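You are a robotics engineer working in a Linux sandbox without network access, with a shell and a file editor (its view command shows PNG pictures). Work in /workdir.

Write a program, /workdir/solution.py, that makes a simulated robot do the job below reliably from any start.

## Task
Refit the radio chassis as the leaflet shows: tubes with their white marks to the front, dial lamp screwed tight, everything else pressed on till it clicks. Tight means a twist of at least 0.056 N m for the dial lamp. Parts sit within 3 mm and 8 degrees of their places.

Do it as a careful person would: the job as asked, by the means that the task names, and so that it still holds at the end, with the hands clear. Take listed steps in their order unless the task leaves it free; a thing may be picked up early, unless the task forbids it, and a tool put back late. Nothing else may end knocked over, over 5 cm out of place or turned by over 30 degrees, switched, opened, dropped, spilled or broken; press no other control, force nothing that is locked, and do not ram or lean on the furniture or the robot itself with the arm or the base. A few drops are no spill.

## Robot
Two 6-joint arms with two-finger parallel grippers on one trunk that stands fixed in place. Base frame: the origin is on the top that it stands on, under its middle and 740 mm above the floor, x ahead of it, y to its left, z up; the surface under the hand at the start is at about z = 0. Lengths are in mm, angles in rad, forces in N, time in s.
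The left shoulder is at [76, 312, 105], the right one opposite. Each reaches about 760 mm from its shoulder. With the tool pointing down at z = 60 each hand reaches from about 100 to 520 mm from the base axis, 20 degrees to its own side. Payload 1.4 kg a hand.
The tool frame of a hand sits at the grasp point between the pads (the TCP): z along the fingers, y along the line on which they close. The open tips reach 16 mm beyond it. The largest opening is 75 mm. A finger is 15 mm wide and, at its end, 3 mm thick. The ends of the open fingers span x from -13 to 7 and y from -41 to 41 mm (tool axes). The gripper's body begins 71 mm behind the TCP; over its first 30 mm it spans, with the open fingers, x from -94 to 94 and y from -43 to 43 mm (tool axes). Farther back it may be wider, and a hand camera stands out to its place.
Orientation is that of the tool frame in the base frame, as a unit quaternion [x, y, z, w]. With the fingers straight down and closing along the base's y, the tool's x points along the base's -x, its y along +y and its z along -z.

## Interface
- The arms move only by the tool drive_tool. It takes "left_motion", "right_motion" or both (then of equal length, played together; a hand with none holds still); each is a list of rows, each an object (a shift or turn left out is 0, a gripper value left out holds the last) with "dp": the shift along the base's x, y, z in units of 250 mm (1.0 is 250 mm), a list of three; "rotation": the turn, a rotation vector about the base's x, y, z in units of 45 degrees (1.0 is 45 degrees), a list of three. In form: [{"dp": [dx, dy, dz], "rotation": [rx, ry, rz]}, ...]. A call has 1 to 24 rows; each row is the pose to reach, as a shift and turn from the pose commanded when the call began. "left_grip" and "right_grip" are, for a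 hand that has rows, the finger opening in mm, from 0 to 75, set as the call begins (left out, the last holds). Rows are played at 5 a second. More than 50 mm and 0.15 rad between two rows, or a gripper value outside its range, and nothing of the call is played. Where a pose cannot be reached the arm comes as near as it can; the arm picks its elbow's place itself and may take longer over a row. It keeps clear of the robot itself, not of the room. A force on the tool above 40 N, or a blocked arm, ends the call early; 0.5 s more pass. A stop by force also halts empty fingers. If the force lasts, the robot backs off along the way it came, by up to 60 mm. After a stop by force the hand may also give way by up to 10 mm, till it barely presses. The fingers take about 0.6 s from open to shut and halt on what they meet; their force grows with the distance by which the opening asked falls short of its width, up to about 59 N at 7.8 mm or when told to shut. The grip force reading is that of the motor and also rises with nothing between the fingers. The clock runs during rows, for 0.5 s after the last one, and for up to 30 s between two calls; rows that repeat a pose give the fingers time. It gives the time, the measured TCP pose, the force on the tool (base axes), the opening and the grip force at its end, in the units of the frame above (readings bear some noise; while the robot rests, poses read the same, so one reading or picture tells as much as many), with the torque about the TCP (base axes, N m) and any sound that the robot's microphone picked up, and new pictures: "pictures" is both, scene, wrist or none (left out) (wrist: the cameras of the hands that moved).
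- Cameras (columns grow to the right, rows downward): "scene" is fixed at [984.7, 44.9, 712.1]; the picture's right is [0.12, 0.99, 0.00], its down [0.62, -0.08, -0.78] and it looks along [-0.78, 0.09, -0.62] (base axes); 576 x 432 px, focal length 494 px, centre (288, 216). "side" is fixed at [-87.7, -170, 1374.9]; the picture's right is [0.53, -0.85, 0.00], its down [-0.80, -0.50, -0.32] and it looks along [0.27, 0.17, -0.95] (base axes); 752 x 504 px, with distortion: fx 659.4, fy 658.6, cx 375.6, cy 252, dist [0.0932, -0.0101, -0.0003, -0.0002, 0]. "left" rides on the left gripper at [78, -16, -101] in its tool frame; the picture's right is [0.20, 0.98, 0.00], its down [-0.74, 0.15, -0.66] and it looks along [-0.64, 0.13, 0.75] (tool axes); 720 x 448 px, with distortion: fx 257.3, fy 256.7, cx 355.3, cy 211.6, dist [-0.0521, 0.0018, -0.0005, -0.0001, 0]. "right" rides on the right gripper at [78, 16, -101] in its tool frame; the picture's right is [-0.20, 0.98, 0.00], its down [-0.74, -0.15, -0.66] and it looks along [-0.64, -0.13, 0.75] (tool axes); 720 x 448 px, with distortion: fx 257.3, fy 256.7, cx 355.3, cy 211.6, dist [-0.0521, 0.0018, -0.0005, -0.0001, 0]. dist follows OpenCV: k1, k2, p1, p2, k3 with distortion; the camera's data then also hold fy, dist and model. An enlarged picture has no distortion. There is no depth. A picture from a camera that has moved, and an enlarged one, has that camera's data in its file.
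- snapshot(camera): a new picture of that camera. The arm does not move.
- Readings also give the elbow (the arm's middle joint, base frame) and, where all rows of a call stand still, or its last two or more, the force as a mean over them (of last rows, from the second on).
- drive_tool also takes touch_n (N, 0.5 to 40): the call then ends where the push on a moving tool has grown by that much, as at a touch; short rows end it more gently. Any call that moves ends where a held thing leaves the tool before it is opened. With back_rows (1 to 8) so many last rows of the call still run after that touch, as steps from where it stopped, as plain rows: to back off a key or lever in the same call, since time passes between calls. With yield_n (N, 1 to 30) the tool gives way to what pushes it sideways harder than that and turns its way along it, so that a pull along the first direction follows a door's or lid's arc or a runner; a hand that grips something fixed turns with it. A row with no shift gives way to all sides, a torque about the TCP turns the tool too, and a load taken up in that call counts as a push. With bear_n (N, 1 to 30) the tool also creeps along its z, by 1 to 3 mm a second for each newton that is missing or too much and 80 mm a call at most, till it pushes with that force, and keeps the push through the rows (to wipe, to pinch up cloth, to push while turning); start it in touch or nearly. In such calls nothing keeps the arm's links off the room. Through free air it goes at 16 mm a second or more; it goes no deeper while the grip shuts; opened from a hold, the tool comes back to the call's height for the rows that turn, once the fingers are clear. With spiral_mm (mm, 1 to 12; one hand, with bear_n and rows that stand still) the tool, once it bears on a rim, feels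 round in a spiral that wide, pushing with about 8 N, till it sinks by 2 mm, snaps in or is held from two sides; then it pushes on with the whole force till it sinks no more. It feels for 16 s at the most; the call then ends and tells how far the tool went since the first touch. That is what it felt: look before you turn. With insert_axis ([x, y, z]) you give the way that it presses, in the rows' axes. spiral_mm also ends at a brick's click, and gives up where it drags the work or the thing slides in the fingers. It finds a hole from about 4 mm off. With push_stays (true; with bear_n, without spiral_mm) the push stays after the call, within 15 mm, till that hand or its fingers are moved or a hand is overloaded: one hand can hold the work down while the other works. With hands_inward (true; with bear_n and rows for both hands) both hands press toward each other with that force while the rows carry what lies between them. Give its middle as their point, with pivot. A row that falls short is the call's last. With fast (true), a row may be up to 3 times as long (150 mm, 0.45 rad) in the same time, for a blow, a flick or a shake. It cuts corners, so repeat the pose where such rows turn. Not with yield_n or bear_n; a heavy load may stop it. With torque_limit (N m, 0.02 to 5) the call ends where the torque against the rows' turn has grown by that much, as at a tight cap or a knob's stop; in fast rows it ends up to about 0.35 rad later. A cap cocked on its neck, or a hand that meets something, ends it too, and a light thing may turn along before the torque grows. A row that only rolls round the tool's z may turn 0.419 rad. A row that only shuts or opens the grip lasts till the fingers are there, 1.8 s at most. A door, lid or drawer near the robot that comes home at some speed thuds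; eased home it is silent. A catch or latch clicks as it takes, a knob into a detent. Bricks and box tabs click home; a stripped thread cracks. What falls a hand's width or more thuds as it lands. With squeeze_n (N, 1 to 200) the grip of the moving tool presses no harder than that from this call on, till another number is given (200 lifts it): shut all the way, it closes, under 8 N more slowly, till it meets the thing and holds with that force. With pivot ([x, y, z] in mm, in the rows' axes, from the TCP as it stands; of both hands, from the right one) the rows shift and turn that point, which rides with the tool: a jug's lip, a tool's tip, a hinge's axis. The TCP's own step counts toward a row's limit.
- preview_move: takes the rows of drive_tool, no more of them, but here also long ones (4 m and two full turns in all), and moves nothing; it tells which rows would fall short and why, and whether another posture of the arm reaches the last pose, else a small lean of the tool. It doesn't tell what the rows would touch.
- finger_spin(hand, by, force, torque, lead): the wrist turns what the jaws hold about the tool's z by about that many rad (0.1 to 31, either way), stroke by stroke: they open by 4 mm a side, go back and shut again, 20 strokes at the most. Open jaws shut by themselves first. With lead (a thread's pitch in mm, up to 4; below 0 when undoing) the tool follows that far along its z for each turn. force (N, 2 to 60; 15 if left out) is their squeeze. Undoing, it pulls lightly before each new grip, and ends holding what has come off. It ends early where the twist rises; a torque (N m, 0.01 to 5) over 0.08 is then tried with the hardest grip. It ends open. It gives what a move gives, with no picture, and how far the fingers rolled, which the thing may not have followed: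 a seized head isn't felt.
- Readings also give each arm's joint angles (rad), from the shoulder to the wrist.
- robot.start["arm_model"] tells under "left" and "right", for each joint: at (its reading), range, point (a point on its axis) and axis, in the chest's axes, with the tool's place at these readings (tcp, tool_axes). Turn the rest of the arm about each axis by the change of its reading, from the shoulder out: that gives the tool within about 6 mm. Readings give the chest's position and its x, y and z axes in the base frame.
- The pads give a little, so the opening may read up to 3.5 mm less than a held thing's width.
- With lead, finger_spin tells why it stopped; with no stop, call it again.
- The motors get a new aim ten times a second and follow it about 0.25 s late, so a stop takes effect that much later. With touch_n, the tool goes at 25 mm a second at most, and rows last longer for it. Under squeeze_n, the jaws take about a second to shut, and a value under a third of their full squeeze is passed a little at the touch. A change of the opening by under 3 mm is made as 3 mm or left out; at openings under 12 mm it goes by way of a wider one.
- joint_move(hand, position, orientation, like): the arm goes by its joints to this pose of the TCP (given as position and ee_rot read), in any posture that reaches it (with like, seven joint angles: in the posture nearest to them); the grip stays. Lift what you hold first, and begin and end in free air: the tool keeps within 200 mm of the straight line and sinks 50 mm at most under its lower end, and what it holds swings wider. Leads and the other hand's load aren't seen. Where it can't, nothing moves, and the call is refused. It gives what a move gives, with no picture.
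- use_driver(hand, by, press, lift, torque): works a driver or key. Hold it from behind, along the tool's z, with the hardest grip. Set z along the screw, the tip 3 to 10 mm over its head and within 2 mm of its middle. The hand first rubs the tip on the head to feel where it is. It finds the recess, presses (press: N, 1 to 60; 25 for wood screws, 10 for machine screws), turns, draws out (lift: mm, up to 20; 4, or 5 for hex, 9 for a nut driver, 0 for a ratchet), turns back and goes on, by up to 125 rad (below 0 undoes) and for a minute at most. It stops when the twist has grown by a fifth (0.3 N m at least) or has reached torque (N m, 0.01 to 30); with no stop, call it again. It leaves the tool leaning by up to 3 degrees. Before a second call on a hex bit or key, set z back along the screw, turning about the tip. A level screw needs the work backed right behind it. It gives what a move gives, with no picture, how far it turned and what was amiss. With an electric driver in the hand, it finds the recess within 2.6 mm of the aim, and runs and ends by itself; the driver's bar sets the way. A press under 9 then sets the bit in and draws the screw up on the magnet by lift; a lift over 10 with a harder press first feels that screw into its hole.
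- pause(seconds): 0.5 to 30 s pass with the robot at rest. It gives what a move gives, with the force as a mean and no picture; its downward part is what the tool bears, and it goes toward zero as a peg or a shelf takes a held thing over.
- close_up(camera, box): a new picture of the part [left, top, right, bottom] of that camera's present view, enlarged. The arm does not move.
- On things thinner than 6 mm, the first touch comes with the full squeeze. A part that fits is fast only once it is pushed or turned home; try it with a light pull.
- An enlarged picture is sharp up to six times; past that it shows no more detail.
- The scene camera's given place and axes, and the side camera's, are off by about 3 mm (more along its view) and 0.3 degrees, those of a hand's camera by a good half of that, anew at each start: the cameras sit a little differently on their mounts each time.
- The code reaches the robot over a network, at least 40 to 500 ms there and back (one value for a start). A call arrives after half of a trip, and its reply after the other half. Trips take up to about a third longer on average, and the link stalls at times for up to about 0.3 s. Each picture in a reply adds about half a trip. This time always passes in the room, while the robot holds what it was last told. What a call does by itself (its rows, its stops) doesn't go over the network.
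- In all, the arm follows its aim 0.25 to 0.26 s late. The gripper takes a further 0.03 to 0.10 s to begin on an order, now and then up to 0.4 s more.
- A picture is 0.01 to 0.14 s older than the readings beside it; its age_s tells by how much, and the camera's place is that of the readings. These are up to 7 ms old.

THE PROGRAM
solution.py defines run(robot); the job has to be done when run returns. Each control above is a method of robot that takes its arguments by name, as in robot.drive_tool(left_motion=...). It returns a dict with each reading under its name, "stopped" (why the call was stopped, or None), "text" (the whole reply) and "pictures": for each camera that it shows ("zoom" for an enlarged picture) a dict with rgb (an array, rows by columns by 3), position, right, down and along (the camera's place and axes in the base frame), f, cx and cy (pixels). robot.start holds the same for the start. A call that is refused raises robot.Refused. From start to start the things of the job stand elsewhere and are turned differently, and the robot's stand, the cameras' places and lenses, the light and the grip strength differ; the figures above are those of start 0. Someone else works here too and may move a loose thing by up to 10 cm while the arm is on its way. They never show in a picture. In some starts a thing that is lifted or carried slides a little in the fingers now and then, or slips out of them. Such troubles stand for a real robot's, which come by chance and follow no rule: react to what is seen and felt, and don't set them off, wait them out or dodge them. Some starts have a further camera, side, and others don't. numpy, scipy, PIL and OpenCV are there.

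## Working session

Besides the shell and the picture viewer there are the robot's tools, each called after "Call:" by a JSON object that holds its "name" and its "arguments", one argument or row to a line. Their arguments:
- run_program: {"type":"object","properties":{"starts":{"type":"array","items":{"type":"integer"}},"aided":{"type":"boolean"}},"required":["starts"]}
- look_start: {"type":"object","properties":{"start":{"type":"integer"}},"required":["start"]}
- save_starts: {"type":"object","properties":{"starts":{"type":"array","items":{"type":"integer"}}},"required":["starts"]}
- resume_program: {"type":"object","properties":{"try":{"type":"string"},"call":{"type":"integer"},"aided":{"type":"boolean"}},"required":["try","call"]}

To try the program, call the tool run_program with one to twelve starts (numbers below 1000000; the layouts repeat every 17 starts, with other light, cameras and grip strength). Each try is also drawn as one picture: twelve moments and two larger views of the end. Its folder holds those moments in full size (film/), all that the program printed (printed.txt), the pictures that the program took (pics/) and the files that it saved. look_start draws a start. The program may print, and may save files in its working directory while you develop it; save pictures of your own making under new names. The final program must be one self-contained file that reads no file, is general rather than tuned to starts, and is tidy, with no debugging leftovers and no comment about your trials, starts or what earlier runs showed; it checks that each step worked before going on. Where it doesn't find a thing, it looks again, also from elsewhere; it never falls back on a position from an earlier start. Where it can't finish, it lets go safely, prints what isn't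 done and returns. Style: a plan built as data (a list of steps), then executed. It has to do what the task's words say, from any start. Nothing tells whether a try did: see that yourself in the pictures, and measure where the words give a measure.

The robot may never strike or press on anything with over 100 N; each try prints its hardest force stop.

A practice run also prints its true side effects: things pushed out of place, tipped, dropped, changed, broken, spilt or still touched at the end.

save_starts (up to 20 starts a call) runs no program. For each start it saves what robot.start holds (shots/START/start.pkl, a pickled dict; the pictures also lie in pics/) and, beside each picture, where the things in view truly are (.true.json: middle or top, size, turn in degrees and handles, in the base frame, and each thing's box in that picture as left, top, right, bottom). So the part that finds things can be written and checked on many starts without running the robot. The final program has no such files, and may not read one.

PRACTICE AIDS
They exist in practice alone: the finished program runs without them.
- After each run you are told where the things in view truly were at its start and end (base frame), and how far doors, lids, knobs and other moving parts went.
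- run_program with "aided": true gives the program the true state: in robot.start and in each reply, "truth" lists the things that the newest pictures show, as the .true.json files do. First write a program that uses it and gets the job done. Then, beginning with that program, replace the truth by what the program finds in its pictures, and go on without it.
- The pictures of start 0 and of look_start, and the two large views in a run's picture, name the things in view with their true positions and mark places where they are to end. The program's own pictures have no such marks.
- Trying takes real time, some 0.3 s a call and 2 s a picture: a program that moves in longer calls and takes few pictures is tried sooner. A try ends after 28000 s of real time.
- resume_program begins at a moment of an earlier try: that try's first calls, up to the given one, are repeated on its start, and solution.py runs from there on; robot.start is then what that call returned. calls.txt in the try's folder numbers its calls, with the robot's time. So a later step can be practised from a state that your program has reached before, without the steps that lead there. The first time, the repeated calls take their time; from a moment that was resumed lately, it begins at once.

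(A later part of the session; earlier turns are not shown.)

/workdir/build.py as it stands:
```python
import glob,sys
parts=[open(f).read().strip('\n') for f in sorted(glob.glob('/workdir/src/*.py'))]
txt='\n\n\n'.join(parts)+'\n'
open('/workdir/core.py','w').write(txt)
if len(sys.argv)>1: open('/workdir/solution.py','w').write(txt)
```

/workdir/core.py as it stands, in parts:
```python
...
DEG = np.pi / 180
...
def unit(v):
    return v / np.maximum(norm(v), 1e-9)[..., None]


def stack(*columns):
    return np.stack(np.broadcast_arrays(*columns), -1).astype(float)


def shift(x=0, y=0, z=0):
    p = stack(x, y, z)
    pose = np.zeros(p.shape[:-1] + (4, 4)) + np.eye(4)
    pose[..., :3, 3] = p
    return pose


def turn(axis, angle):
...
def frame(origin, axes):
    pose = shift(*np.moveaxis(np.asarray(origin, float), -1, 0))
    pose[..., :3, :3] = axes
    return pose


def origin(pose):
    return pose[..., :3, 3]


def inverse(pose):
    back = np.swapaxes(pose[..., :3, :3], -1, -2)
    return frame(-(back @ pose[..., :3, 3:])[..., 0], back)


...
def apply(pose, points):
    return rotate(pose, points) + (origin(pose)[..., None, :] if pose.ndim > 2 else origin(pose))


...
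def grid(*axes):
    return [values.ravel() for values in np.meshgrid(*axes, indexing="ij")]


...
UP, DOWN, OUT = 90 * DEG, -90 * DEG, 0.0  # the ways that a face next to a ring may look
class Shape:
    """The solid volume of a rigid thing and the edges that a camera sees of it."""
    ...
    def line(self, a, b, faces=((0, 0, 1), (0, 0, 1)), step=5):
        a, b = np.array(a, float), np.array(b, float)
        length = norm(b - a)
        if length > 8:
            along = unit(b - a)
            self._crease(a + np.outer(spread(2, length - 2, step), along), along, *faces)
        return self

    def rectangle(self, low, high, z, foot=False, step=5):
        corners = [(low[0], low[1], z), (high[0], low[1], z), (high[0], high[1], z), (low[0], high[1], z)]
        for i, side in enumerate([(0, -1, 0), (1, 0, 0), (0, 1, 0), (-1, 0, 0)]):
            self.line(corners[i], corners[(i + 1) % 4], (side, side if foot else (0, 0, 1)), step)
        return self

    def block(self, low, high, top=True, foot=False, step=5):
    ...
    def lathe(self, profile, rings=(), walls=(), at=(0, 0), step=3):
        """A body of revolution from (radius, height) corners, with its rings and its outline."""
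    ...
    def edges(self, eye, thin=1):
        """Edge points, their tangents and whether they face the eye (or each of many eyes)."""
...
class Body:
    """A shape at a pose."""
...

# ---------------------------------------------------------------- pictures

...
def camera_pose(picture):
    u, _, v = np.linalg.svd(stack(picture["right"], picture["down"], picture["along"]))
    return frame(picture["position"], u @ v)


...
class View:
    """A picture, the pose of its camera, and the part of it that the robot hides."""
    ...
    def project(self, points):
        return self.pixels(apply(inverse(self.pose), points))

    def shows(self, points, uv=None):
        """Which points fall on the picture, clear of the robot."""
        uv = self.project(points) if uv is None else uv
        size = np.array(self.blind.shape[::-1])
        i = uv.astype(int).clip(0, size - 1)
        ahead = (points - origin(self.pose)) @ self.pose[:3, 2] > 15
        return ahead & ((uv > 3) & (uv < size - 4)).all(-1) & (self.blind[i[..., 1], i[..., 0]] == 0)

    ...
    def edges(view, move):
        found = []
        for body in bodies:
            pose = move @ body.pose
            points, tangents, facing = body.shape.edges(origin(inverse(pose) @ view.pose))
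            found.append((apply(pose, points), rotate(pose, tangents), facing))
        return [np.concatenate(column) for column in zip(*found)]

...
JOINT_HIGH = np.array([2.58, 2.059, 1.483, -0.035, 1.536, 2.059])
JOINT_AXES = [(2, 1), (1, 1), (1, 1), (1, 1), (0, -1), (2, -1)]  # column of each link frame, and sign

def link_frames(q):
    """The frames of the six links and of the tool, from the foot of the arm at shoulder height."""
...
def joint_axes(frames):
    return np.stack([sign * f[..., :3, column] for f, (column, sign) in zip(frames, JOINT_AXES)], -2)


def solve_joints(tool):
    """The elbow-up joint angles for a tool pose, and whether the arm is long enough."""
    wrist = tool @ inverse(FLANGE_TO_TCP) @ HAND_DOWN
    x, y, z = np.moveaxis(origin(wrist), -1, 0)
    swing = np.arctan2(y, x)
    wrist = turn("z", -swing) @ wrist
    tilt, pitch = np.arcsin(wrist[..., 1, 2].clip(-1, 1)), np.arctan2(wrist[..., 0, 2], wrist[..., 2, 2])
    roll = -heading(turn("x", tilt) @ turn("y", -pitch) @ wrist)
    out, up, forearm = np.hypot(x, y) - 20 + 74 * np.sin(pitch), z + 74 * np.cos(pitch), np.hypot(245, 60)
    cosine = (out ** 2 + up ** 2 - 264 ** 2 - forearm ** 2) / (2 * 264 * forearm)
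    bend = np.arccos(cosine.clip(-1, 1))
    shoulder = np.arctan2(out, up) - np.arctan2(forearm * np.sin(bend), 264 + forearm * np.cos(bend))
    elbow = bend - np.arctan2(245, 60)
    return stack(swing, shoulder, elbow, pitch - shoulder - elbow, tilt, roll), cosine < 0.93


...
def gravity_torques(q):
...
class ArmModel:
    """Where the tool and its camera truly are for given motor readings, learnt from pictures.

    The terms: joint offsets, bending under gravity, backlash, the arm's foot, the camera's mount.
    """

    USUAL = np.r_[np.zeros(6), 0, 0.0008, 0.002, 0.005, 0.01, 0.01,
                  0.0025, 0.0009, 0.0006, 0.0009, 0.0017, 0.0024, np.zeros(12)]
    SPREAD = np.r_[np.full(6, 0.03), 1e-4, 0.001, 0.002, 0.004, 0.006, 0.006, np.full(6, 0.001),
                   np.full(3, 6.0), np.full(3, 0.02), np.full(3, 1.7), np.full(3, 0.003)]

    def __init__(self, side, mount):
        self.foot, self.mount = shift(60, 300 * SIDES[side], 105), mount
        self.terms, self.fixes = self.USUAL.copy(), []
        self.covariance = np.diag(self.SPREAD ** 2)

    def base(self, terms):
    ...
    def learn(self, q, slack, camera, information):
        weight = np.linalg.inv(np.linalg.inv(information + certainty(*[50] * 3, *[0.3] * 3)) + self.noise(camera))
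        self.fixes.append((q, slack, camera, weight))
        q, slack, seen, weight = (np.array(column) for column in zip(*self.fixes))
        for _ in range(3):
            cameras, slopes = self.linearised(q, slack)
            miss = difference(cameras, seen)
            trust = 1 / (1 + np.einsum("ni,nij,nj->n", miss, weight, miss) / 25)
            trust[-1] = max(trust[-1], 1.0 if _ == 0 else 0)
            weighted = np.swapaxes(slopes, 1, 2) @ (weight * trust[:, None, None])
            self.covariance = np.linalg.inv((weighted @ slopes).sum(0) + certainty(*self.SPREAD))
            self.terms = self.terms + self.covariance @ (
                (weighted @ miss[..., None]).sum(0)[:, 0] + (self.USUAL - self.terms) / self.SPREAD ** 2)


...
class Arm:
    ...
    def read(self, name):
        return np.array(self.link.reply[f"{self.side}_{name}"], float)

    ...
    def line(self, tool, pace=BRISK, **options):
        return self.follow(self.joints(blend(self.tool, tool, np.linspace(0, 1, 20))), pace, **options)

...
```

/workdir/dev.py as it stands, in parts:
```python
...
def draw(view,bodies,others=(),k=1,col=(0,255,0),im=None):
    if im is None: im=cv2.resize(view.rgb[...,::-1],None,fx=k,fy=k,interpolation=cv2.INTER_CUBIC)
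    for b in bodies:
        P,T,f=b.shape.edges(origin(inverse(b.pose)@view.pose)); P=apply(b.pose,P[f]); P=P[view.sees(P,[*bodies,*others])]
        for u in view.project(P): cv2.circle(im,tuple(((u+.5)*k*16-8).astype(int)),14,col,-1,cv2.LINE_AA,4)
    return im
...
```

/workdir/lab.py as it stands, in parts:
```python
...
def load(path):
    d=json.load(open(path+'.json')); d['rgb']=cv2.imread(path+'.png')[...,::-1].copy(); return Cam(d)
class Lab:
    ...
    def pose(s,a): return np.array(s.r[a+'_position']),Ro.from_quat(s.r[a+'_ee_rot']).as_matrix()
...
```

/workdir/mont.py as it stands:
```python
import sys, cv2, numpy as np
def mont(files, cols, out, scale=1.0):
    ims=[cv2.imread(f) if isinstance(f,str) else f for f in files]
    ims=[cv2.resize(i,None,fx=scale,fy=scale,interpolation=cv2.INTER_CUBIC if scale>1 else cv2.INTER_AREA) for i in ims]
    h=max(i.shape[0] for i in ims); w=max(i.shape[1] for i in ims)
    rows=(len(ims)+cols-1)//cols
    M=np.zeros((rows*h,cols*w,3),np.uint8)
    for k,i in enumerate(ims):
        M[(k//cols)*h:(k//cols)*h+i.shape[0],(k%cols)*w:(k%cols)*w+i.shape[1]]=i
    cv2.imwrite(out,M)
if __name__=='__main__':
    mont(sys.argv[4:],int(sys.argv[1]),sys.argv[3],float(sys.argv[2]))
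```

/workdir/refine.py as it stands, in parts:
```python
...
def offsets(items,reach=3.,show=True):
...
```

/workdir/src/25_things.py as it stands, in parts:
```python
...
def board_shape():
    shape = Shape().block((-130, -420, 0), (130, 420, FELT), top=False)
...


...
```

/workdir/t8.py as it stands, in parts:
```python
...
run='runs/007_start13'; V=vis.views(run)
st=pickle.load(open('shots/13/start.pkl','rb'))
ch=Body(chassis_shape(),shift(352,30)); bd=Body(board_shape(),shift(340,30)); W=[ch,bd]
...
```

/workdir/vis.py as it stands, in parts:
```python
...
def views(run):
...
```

```bash
cd /workdir
python3 - <<'E'
s=open('src/25_things.py').read()
s=s.replace('''    shape.rectangle((-130, -420), (130, 420), 8, step=10).rectangle((-124, -416), (124, 416), 8.6, step=10)
''','''    shape.rectangle((-130, -420), (130, 420), 8, step=10)
    for x in (-124, 124):  # the felt's long edges
        shape.line((x, -416, 8.6), (x, 416, 8.6), step=10)
''')
a=s.index('PINS =')
s=s[:a]+'''def leaflet_shape():
    """The leaflet on its stand, from the middle of its lower front edge."""
    shape = Shape()
    for z in np.arange(0, 265, 10):
        shape.block((z * LEAFLET_SLOPE, -210, z), (193, 210, z + 10), top=False)
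    top, face = 265 * LEAFLET_SLOPE, unit(np.array([-1, 0, LEAFLET_SLOPE]))
    shape.line((0, -210, 0), (0, 210, 0), (face, face), 12).line((top, -210, 265), (top, 210, 265), step=12)
    for y in (-210, 210):
        shape.line((0, y, 0), (top, y, 265), (face, -face), 12)
    return shape


def robot_shape():
    """The camera mast and the feet of both arms."""
    shape = Shape().lathe([(52, 0), (52, 45), (25, 50), (25, 420)])
    for y in (-300, 300):
        shape.lathe([(45, 0), (45, 60), (52, 70), (52, 150)], at=(60, y))
        shape.block((20, y - 100, 0), (100, y + 100, 6), top=False)
    return shape


LEAFLET_SLOPE = 0.45

PINS = [(4, 0), (9.5, 2), (9.5, 11.5)]
GLASS_BASE = PINS + [(15.7, 11.5), (16.1, 33), (14.5, 33)]
GLASS_RINGS = [(15.9, 11.5, OUT, DOWN), (16.1, 32.5, OUT, UP)]

# A part's z axis runs from the end that goes onto the chassis to its top.
PART_SHAPES = {
    "lamp": Shape().lathe(
        [(2, 0), (4.7, 2), (4.7, 12), (6.4, 12), (7.9, 17), (8.5, 23), (8.3, 29), (6.9, 34), (4.5, 38.5), (2, 41)],
        [(6.4, 12, OUT, DOWN)], [(2, 41)], step=2),
    "black": Shape().lathe(
        PINS + [(15.8, 11.5), (15.8, 18), (14.7, 19.5), (14.7, 22), (12.4, 24), (12.4, 60), (10.8, 63.3)],
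        [(15.8, 11.5, OUT, DOWN), (16, 18, OUT, UP), (10.8, 63.3, 30 * DEG, UP)], [(11, 18), (24, 64)]),
    "small": Shape().lathe(
        GLASS_BASE + [(14.5, 70), (13.5, 75.6), (11, 79.8), (6.5, 82.3), (0.5, 83)], GLASS_RINGS, [(11, 83)]),
    "large": Shape().lathe(
        GLASS_BASE + [(15.2, 38), (22, 62), (23, 70), (22.2, 77), (16, 89), (14.6, 93), (14.5, 101), (12.8, 105.5),
                      (8, 109), (0.5, 110)], GLASS_RINGS, [(11, 110)]),
    "cover": Shape().lathe(
        [(18.3, 0), (18.3, 3), (17.6, 4), (17.6, 55), (16.8, 58), (14, 60), (3, 60), (3, 62)],
        [(18.3, 0, OUT, DOWN), (16.8, 58, OUT, UP), (3, 61, OUT, UP)], [(0, 58)]),
    "shield": Shape().lathe(
        [(19.2, 0), (19.2, 10), (19.8, 11), (19.8, 81), (17.5, 89)],
        [(19.2, 0, OUT, DOWN), (17.5, 89, 15 * DEG, UP), (11, 89, UP, UP)], [(0, 89)]),
    "knob": Shape().lathe(
        [(15, 0), (15, 4), (13.4, 5), (13, 18), (12, 20)],
        [(15, 0, OUT, DOWN), (12.3, 19.6, OUT, UP)], [(0, 18)], step=2.5),
}
'''
open('src/25_things.py','w').write(s)
s=open('src/40_arm.py').read()
s=s.replace('slack','strain')
s=s.replace('''    USUAL = np.r_[np.zeros(6), 0, 0.0008, 0.002, 0.005, 0.01, 0.01,
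                  0.0025, 0.0009, 0.0006, 0.0009, 0.0017, 0.0024, np.zeros(12)]
    SPREAD = np.r_[np.full(6, 0.03), 1e-4, 0.001, 0.002, 0.004, 0.006, 0.006, np.full(6, 0.001),''','''    USUAL = np.r_[np.zeros(6), 0.0005, 0.0007, 0.0007, 0.005, 0.009, 0.006,
                  0.0025, 0.0015, 0.0015, 0.001, 0.001, 0.0013, np.zeros(12)]
    SPREAD = np.r_[np.full(6, 0.03), 0.0003, 0.0005, 0.0007, 0.002, 0.004, 0.004, np.full(6, 0.001),''')
s=s.replace('''        return terms[..., :6] + terms[..., 6:12] * gravity_torques(q) + terms[..., 12:18] * strain''','''        load = gravity_torques(q) + strain
        return terms[..., :6] + terms[..., 6:12] * load + terms[..., 12:18] * np.tanh(load / 0.1)''')
s=s.replace('bending under gravity','bending under load').replace('''JOINT_AXES =''','''STIFFNESS = np.array([80, 80, 80, 10, 10, 10.0])  # N m / rad
JOINT_AXES =''')
s=s.replace('''def solve_joints''','''def jacobian(q, point):
    """How a point that rides with the tool moves with each joint; the point is in the tool's frame."""
    frames = link_frames(q)
    at = origin(frames[6] @ shift(*np.moveaxis(point, -1, 0)))
    return np.cross(joint_axes(frames), at[..., None, :] - np.stack([origin(f) for f in frames[:6]], -2))


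def solve_joints''')
s=s.replace('''            trust[-1] = max(trust[-1], 1.0 if _ == 0 else 0)
''','''            trust[-1] = trust[-1] if round_ else 1.0
''').replace('''        for _ in range(3):
            cameras, slopes''','''        for round_ in range(3):
            cameras, slopes''')
open('src/40_arm.py','w').write(s)
E
python3 build.py; python3 - <<'E'
from dev import *
import vis
D=pickle.load(open('cal.pkl','rb')); ims=[]
Lf=Body(leaflet_shape(),shift(625-96,20)@turn('z',1*DEG)); Rb=Body(robot_shape(),np.eye(4)); c=[]
for e in D[:72]:
    v=View(e['pic'],e['pose2']); P,T,f=Lf.shape.edges(origin(inverse(Lf.pose)@v.pose)); c.append(v.shows(apply(Lf.pose,P)).sum())
for i in np.argsort(c)[::-1][[0,5]]:
    v=View(D[i]['pic'],D[i]['pose2']); ims.append(draw(v,[Lf],k=1.2))
st=pickle.load(open('shots/13/start.pkl','rb'))
for n in ('side','scene'):
    v=View(st['pictures'][n],camera_pose(st['pictures'][n])); im=draw(v,[Lf],k=1.15); ims.append(im)
    for r,z,at in ((52,0,(0,0)),(52,45,(0,0)),(25,200,(0,0)),(45,0,(60,300)),(45,0,(60,-300)),(52,150,(60,-300)),(52,150,(60,300))):
        a=np.arange(30)*np.pi/15
        for u in v.project(stack(at[0]+r*np.cos(a),at[1]+r*np.sin(a),z)): cv2.circle(im,tuple((u*1.15).astype(int)),1,(0,0,255),-1)
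    for y in (-300,300):
        for u in v.project(stack(*grid((20,100),(y-100,y+100),[3]))): cv2.circle(im,tuple((u*1.15).astype(int)),2,(255,0,0),-1)
mont(ims,2,'v/a.png')
E
```

```text
(no output)
```

View /workdir/v/a.png

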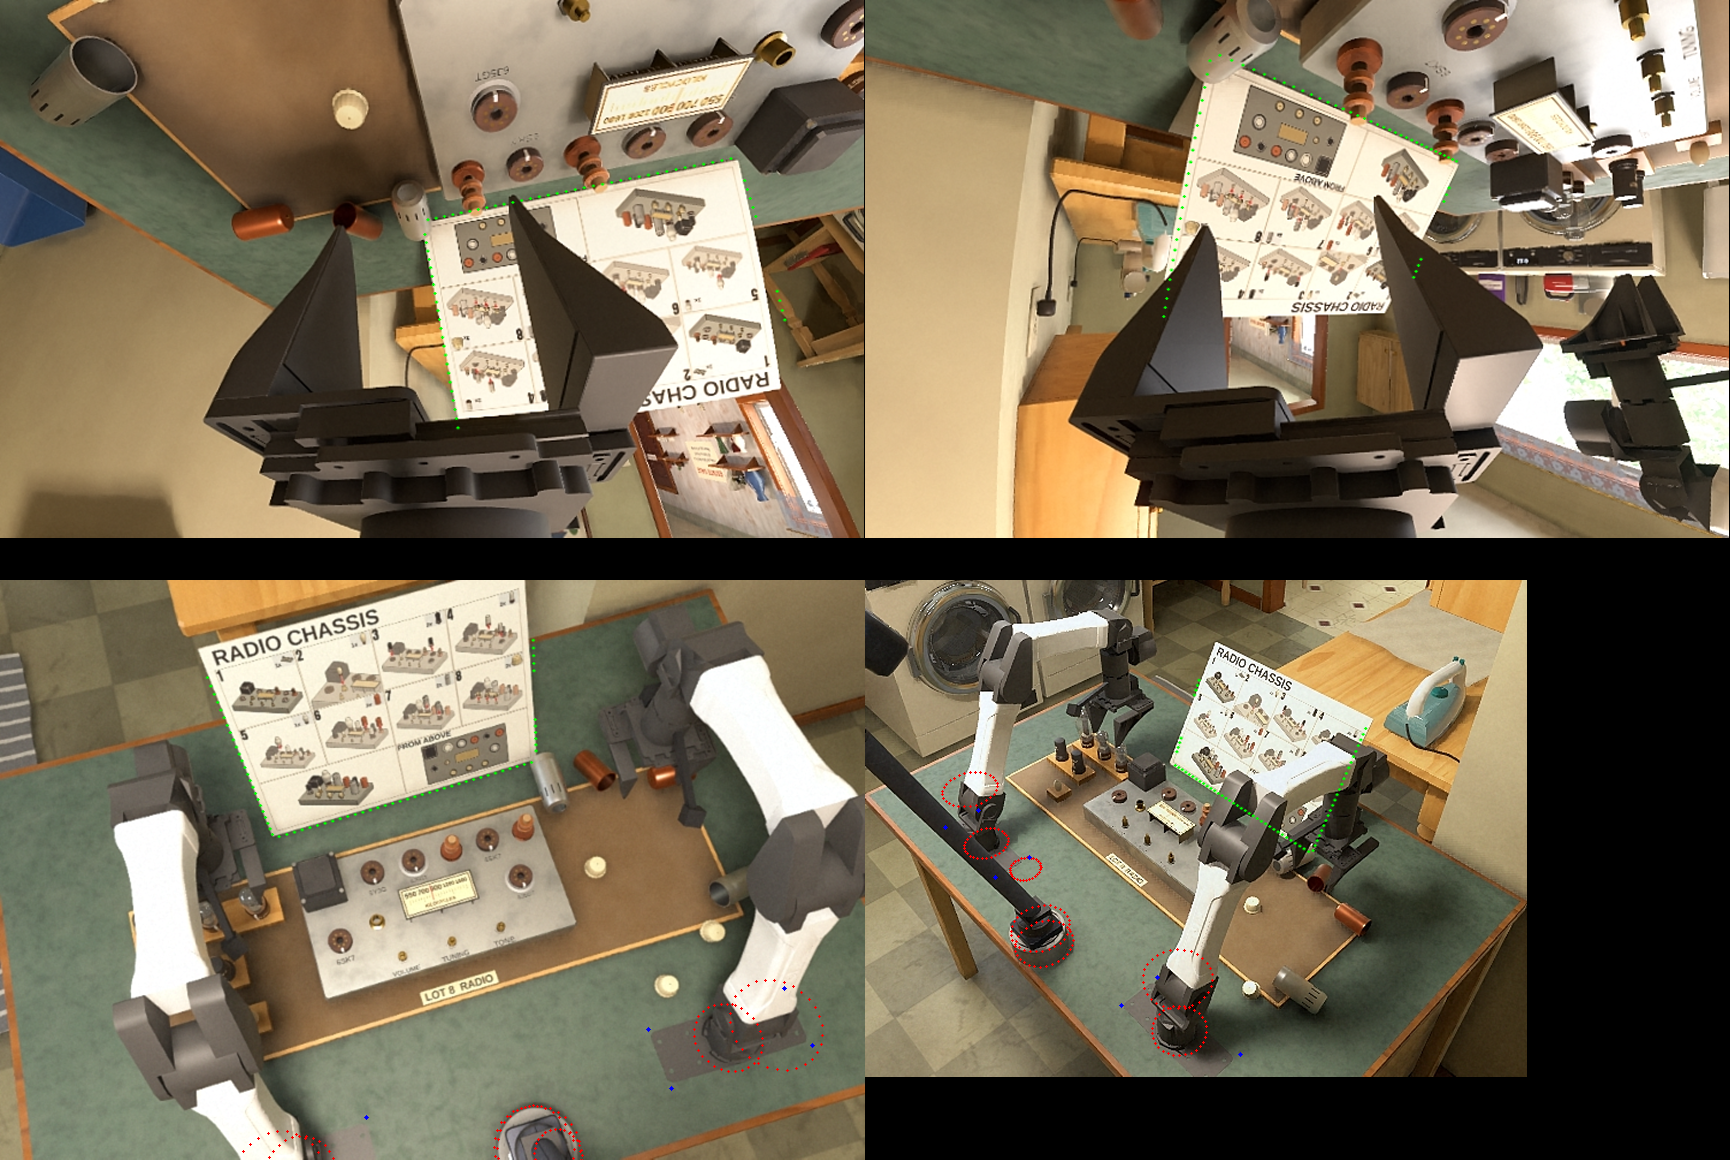

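```bash
cd /workdir && ls && wc -l src/*.py dev.py
```

```text
__pycache__
build.py
cal.pkl
core.py
dev.py
lab.py
mont.py
pics
refine.py
runs
shots
solution.py
src
start0
t1.py
t10.py
t11.py
t12.py
t13.py
t2.py
t3.py
t4.py
t5.py
t6.py
t7.py
t8.py
t9.py
v
vis.py
   12 src/00_head.py
   93 src/10_geometry.py
  122 src/20_shapes.py
   95 src/25_things.py
  159 src/30_vision.py
  168 src/40_arm.py
  108 src/50_motion.py
   99 dev.py
  856 total
```

```bash
cd /workdir && cat src/00_head.py src/10_geometry.py src/20_shapes.py src/25_things.py
```

```text
"""Refit the radio chassis: dial lamp, five tubes, two coil covers, two shields, three knobs.

Lengths are in mm, angles in rad, forces in N.  Poses are 4 x 4 matrices in the base frame.
"""
from collections import namedtuple

import cv2
import numpy as np
from scipy import ndimage
from scipy.spatial.transform import Rotation

DEG = np.pi / 180
# ---------------------------------------------------------------- geometry


def norm(v):
    return np.linalg.norm(v, axis=-1)


def unit(v):
    return v / np.maximum(norm(v), 1e-9)[..., None]


def stack(*columns):
    return np.stack(np.broadcast_arrays(*columns), -1).astype(float)


def shift(x=0, y=0, z=0):
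    p = stack(x, y, z)
    pose = np.zeros(p.shape[:-1] + (4, 4)) + np.eye(4)
    pose[..., :3, 3] = p
    return pose


def turn(axis, angle):
    i, j = {"x": (1, 2), "y": (2, 0), "z": (0, 1)}[axis]
    pose = np.zeros(np.shape(angle) + (4, 4)) + np.eye(4)
    pose[..., i, i] = pose[..., j, j] = np.cos(angle)
    pose[..., j, i] = np.sin(angle)
    pose[..., i, j] = -np.sin(angle)
    return pose


def frame(origin, axes):
    pose = shift(*np.moveaxis(np.asarray(origin, float), -1, 0))
    pose[..., :3, :3] = axes
    return pose


def origin(pose):
    return pose[..., :3, 3]


def inverse(pose):
    back = np.swapaxes(pose[..., :3, :3], -1, -2)
    return frame(-(back @ pose[..., :3, 3:])[..., 0], back)


def rotate(pose, vectors):
    return vectors @ np.swapaxes(pose[..., :3, :3], -1, -2)


def apply(pose, points):
    return rotate(pose, points) + (origin(pose)[..., None, :] if pose.ndim > 2 else origin(pose))


def motion(step, about):
    """The pose change given by a shift and a rotation vector about a point."""
    step = np.asarray(step, float)
    axes = Rotation.from_rotvec(step[..., 3:].reshape(-1, 3)).as_matrix()
    axes = axes.reshape(step.shape[:-1] + (3, 3))
    return frame(step[..., :3] + about - axes @ about, axes)


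def difference(a, b):
    """The shift and the rotation vector that carry pose a to pose b."""
    change = b[..., :3, :3] @ np.swapaxes(a[..., :3, :3], -1, -2)
    turned = Rotation.from_matrix(change.reshape(-1, 3, 3)).as_rotvec()
    return np.concatenate([origin(b) - origin(a), turned.reshape(change.shape[:-1])], -1)


def blend(a, b, share):
    return motion(np.multiply.outer(share, difference(a, b)), origin(a)) @ a


def grid(*axes):
    return [values.ravel() for values in np.meshgrid(*axes, indexing="ij")]


def spread(low, high, step):
    """Evenly spaced values, the middles of equal pieces about one step long."""
    count = max(1, int(round(abs(high - low) / step)))
    return low + (np.arange(count) + 0.5) * (high - low) / count


def wrap(angle):
    return (angle + np.pi) % (2 * np.pi) - np.pi


def heading(pose):
    return np.arctan2(pose[..., 1, 0], pose[..., 0, 0])


def lean(pose):
    return np.arccos(np.clip(pose[..., 2, 2], -1, 1))
# ---------------------------------------------------------------- shapes of things

FAR = 40.0  # distances are exact up to here
UP, DOWN, OUT = 90 * DEG, -90 * DEG, 0.0  # the ways that a face next to a ring may look


class Shape:
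    """The solid volume of a rigid thing and the edges that a camera sees of it."""

    def __init__(self):
        self.solids = []
        self.creases = np.zeros((0, 4, 3))  # point, tangent and the normals of both faces
        self.walls = np.zeros((0, 5))  # axis x, axis y, radius, height, slope
        self.low, self.high = np.full(3, np.inf), np.full(3, -np.inf)

    def _solid(self, low, high, distance):
        self.solids.append((np.subtract(low, FAR), np.add(high, FAR), distance))
        self.low, self.high = np.minimum(self.low, low), np.maximum(self.high, high)

    def _crease(self, *vectors):
        self.creases = np.vstack([self.creases, np.stack(np.broadcast_arrays(*vectors), 1)])

    def line(self, a, b, faces=((0, 0, 1), (0, 0, 1)), step=5):
        a, b = np.array(a, float), np.array(b, float)
        length = norm(b - a)
        if length > 8:
            along = unit(b - a)
            self._crease(a + np.outer(spread(2, length - 2, step), along), along, *faces)
        return self

    def rectangle(self, low, high, z, foot=False, step=5):
        corners = [(low[0], low[1], z), (high[0], low[1], z), (high[0], high[1], z), (low[0], high[1], z)]
        for i, side in enumerate([(0, -1, 0), (1, 0, 0), (0, 1, 0), (-1, 0, 0)]):
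            self.line(corners[i], corners[(i + 1) % 4], (side, side if foot else (0, 0, 1)), step)
        return self

    def block(self, low, high, top=True, foot=False, step=5):
        middle, half = np.add(low, high) / 2, np.subtract(high, low) / 2

        def distance(points):
            beyond = np.abs(points - middle) - half
            return norm(np.maximum(beyond, 0)) + np.minimum(beyond.max(-1), 0)

        self._solid(low, high, distance)
        if top:
            self.rectangle(low, high, high[2], False, step)
        if foot:
            self.rectangle(low, high, low[2], True, step)
        return self

    def lathe(self, profile, rings=(), walls=(), at=(0, 0), step=3):
        """A body of revolution from (radius, height) corners, with its rings and its outline."""
        radii, heights = np.array(profile, float).T
        widest, bottom, top, cell = radii.max(), heights[0], heights[-1], 0.25
        r, z = np.arange(0, widest + FAR, cell), np.arange(bottom - FAR, top + FAR, cell)
        inside = r[:, None] <= np.interp(z, heights, radii, -1, -1)
        table = (ndimage.distance_transform_edt(~inside) - ndimage.distance_transform_edt(inside)) * cell

        def distance(points):
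            i = np.hypot(points[:, 0] - at[0], points[:, 1] - at[1]) / cell + 0.5
            j = (points[:, 2] - z[0]) / cell + 0.5
            return table[i.astype(int).clip(0, len(r) - 1), j.astype(int).clip(0, len(z) - 1)]

        self._solid((at[0] - widest, at[1] - widest, bottom), (at[0] + widest, at[1] + widest, top), distance)
        for radius, height, *faces in rings:
            a = spread(0, 2 * np.pi, min(step / radius, 0.6))
            c, s = np.cos(a), np.sin(a)
            self._crease(stack(at[0] + radius * c, at[1] + radius * s, height), stack(-s, c, 0),
                         *[stack(c * np.cos(face), s * np.cos(face), np.sin(face)) for face in faces])
        for (r0, z0), (r1, z1) in zip(profile, profile[1:]):
            if z1 > z0 and any(low <= z0 and z1 <= high for low, high in walls):
                t = spread(0, 1, step / np.hypot(r1 - r0, z1 - z0))
                wall = stack(*at, r0 + t * (r1 - r0), z0 + t * (z1 - z0), (r1 - r0) / (z1 - z0))
                self.walls = np.vstack([self.walls, wall])
        self.profile = radii, heights
        return self

    def distance(self, points):
        result = np.full(len(points), FAR)
        near = np.flatnonzero(((points > self.low - FAR) & (points < self.high + FAR)).all(-1))
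        points = points[near]
        for low, high, distance in self.solids:
            close = ((points > low) & (points < high)).all(-1)
            result[near[close]] = np.minimum(result[near[close]], distance(points[close]))
        return result

    def edges(self, eye, thin=1):
        """Edge points, their tangents and whether they face the eye (or each of many eyes)."""
        eye = eye[..., None, :]
        point, tangent, face_a, face_b = np.moveaxis(self.creases[::thin], 1, 0)
        sight = unit(eye - point)
        facing = [np.maximum((sight * face_a).sum(-1), (sight * face_b).sum(-1)) > 0.05]
        points, tangents = [point + 0 * sight], [tangent + 0 * sight]
        x, y, radius, z, slope = self.walls[::thin].T
        dx, dy = eye[..., 0] - x, eye[..., 1] - y
        grazing = (radius + slope * (eye[..., 2] - z)) / np.maximum(np.hypot(dx, dy), 1e-6)
        for sign in (1, -1):
            a = np.arctan2(dy, dx) + sign * np.arccos(grazing.clip(-1, 1))
            points.append(stack(x + radius * np.cos(a), y + radius * np.sin(a), z))
            tangents.append(stack(slope * np.cos(a), slope * np.sin(a), 1))
            facing.append(np.abs(grazing) < 0.97)
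        return np.concatenate(points, -2), np.concatenate(tangents, -2), np.concatenate(facing, -1)


class Body:
    """A shape at a pose."""

    def __init__(self, shape, pose):
        self.shape, self.pose = shape, pose


def distance_to(bodies, points):
    """How far the points are from the table and the nearest body; negative inside."""
    flat = points.reshape(-1, 3)
    result = np.minimum(flat[:, 2], FAR)
    for body in bodies:
        shape = body.shape
        corners = apply(body.pose, stack(*grid(*zip(shape.low, shape.high))))
        near = np.flatnonzero(((flat > corners.min(0) - FAR) & (flat < corners.max(0) + FAR)).all(-1))
        if len(near):
            result[near] = np.minimum(result[near], shape.distance(apply(inverse(body.pose), flat[near])))
    return result.reshape(points.shape[:-1])
# ---------------------------------------------------------------- the radio and its parts
# The frames of the board and the chassis: x to the back, y to the left, z up from the table.

FELT, PLATE, RACK = 9.0, 49.0, 22.0  # heights of the board, the chassis and the tube racks
SOCKETS = {"black": [(-24, 140), (58, -98)], "small": [(-8, -125), (58, 12)], "large": [(58, 72)]}
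LAMP_HOLDER = (-12, 85)
COILS = [(58, -44), (58, -152)]
SHAFTS = [(-70, 65), (-70, -5), (-70, -75)]
RACK_HOLES = {"lamp": [(-75, 280)], "black": [(0, 305), (0, 370)],
              "small": [(75, 240), (75, 305)], "large": [(75, 370)]}


def chassis_shape():
    shape = Shape().block((-95, -180, FELT), (95, 180, PLATE - 0.3), top=False)
    shape.rectangle((-93.2, -178.3), (93.2, 178.3), PLATE, step=8)
    for kind, places in SOCKETS.items():
        foot = [] if kind == "small" else [(16.3, PLATE, OUT, OUT)]
        for at in places:
            shape.lathe([(16.3, PLATE), (16.3, 54), (16.3, 60)],
                        [(16.3, 60, OUT, UP), (4.4, 60.5, UP, UP)] + foot, [(54, 60)], at)
    shape.lathe([(7.2, PLATE), (7.2, 53), (7.2, 67)],
                [(4.7, 67, UP, UP), (11.2, PLATE, OUT, UP)], [(53, 67)], LAMP_HOLDER)
    for at in COILS:
        shape.lathe([(15.6, PLATE), (15.6, 55.8), (5.5, 55.8), (5.5, 68), (10.4, 68), (10.4, 74), (5.5, 74),
                     (5.5, 83), (10.4, 83), (10.4, 89), (5.5, 89), (5.5, 99)],
                    [(15.6, PLATE, OUT, OUT), (15.6, 55.8, OUT, UP), (10.4, 89, OUT, UP), (5.5, 99, OUT, UP)],
                    at=at)
    for at in SHAFTS:
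        shape.lathe([(5.7, PLATE), (5.7, 53), (5.7, 65), (2.9, 65), (2.9, 74)],
                    [(5.7, 65, OUT, UP), (2.9, 74, OUT, UP)], [(53, 74)], at)
    shape.block((-26.2, -55.4, PLATE), (14.4, 45.3, 79.1), step=4)  # dial
    shape.block((29, 115.2, PLATE), (87.5, 173.8, 94), top=False, foot=True)  # transformer
    return shape.block((35, 121, 93), (82, 168, 105), top=False)


def board_shape():
    shape = Shape().block((-130, -420, 0), (130, 420, FELT), top=False)
    shape.rectangle((-130, -420), (130, 420), 8, step=10)
    for x in (-124, 124):  # the felt's long edges
        shape.line((x, -416, 8.6), (x, 416, 8.6), step=10)
    shape.block((-95, 260, 8.6), (-55, 300, 24.7), foot=True)
    shape.block((-25, 275, 8.6), (25, 400, RACK), foot=True)
    return shape.block((50, 210, 8.6), (100, 400, RACK), foot=True)


def leaflet_shape():
    """The leaflet on its stand, from the middle of its lower front edge."""
    shape = Shape()
    for z in np.arange(0, 265, 10):
        shape.block((z * LEAFLET_SLOPE, -210, z), (193, 210, z + 10), top=False)
    top, face = 265 * LEAFLET_SLOPE, unit(np.array([-1, 0, LEAFLET_SLOPE]))
    shape.line((0, -210, 0), (0, 210, 0), (face, face), 12).line((top, -210, 265), (top, 210, 265), step=12)
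    for y in (-210, 210):
        shape.line((0, y, 0), (top, y, 265), (face, -face), 12)
    return shape


def robot_shape():
    """The camera mast and the feet of both arms."""
    shape = Shape().lathe([(52, 0), (52, 45), (25, 50), (25, 420)])
    for y in (-300, 300):
        shape.lathe([(45, 0), (45, 60), (52, 70), (52, 150)], at=(60, y))
        shape.block((20, y - 100, 0), (100, y + 100, 6), top=False)
    return shape


LEAFLET_SLOPE = 0.45

PINS = [(4, 0), (9.5, 2), (9.5, 11.5)]
GLASS_BASE = PINS + [(15.7, 11.5), (16.1, 33), (14.5, 33)]
GLASS_RINGS = [(15.9, 11.5, OUT, DOWN), (16.1, 32.5, OUT, UP)]

# A part's z axis runs from the end that goes onto the chassis to its top.
PART_SHAPES = {
    "lamp": Shape().lathe(
        [(2, 0), (4.7, 2), (4.7, 12), (6.4, 12), (7.9, 17), (8.5, 23), (8.3, 29), (6.9, 34), (4.5, 38.5), (2, 41)],
        [(6.4, 12, OUT, DOWN)], [(2, 41)], step=2),
    "black": Shape().lathe(
        PINS + [(15.8, 11.5), (15.8, 18), (14.7, 19.5), (14.7, 22), (12.4, 24), (12.4, 60), (10.8, 63.3)],
        [(15.8, 11.5, OUT, DOWN), (16, 18, OUT, UP), (10.8, 63.3, 30 * DEG, UP)], [(11, 18), (24, 64)]),
    "small": Shape().lathe(
        GLASS_BASE + [(14.5, 70), (13.5, 75.6), (11, 79.8), (6.5, 82.3), (0.5, 83)], GLASS_RINGS, [(11, 83)]),
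    "large": Shape().lathe(
        GLASS_BASE + [(15.2, 38), (22, 62), (23, 70), (22.2, 77), (16, 89), (14.6, 93), (14.5, 101), (12.8, 105.5),
                      (8, 109), (0.5, 110)], GLASS_RINGS, [(11, 110)]),
    "cover": Shape().lathe(
        [(18.3, 0), (18.3, 3), (17.6, 4), (17.6, 55), (16.8, 58), (14, 60), (3, 60), (3, 62)],
        [(18.3, 0, OUT, DOWN), (16.8, 58, OUT, UP), (3, 61, OUT, UP)], [(0, 58)]),
    "shield": Shape().lathe(
        [(19.2, 0), (19.2, 10), (19.8, 11), (19.8, 81), (17.5, 89)],
        [(19.2, 0, OUT, DOWN), (17.5, 89, 15 * DEG, UP), (11, 89, UP, UP)], [(0, 89)]),
    "knob": Shape().lathe(
        [(15, 0), (15, 4), (13.4, 5), (13, 18), (12, 20)],
        [(15, 0, OUT, DOWN), (12.3, 19.6, OUT, UP)], [(0, 18)], step=2.5),
}
```

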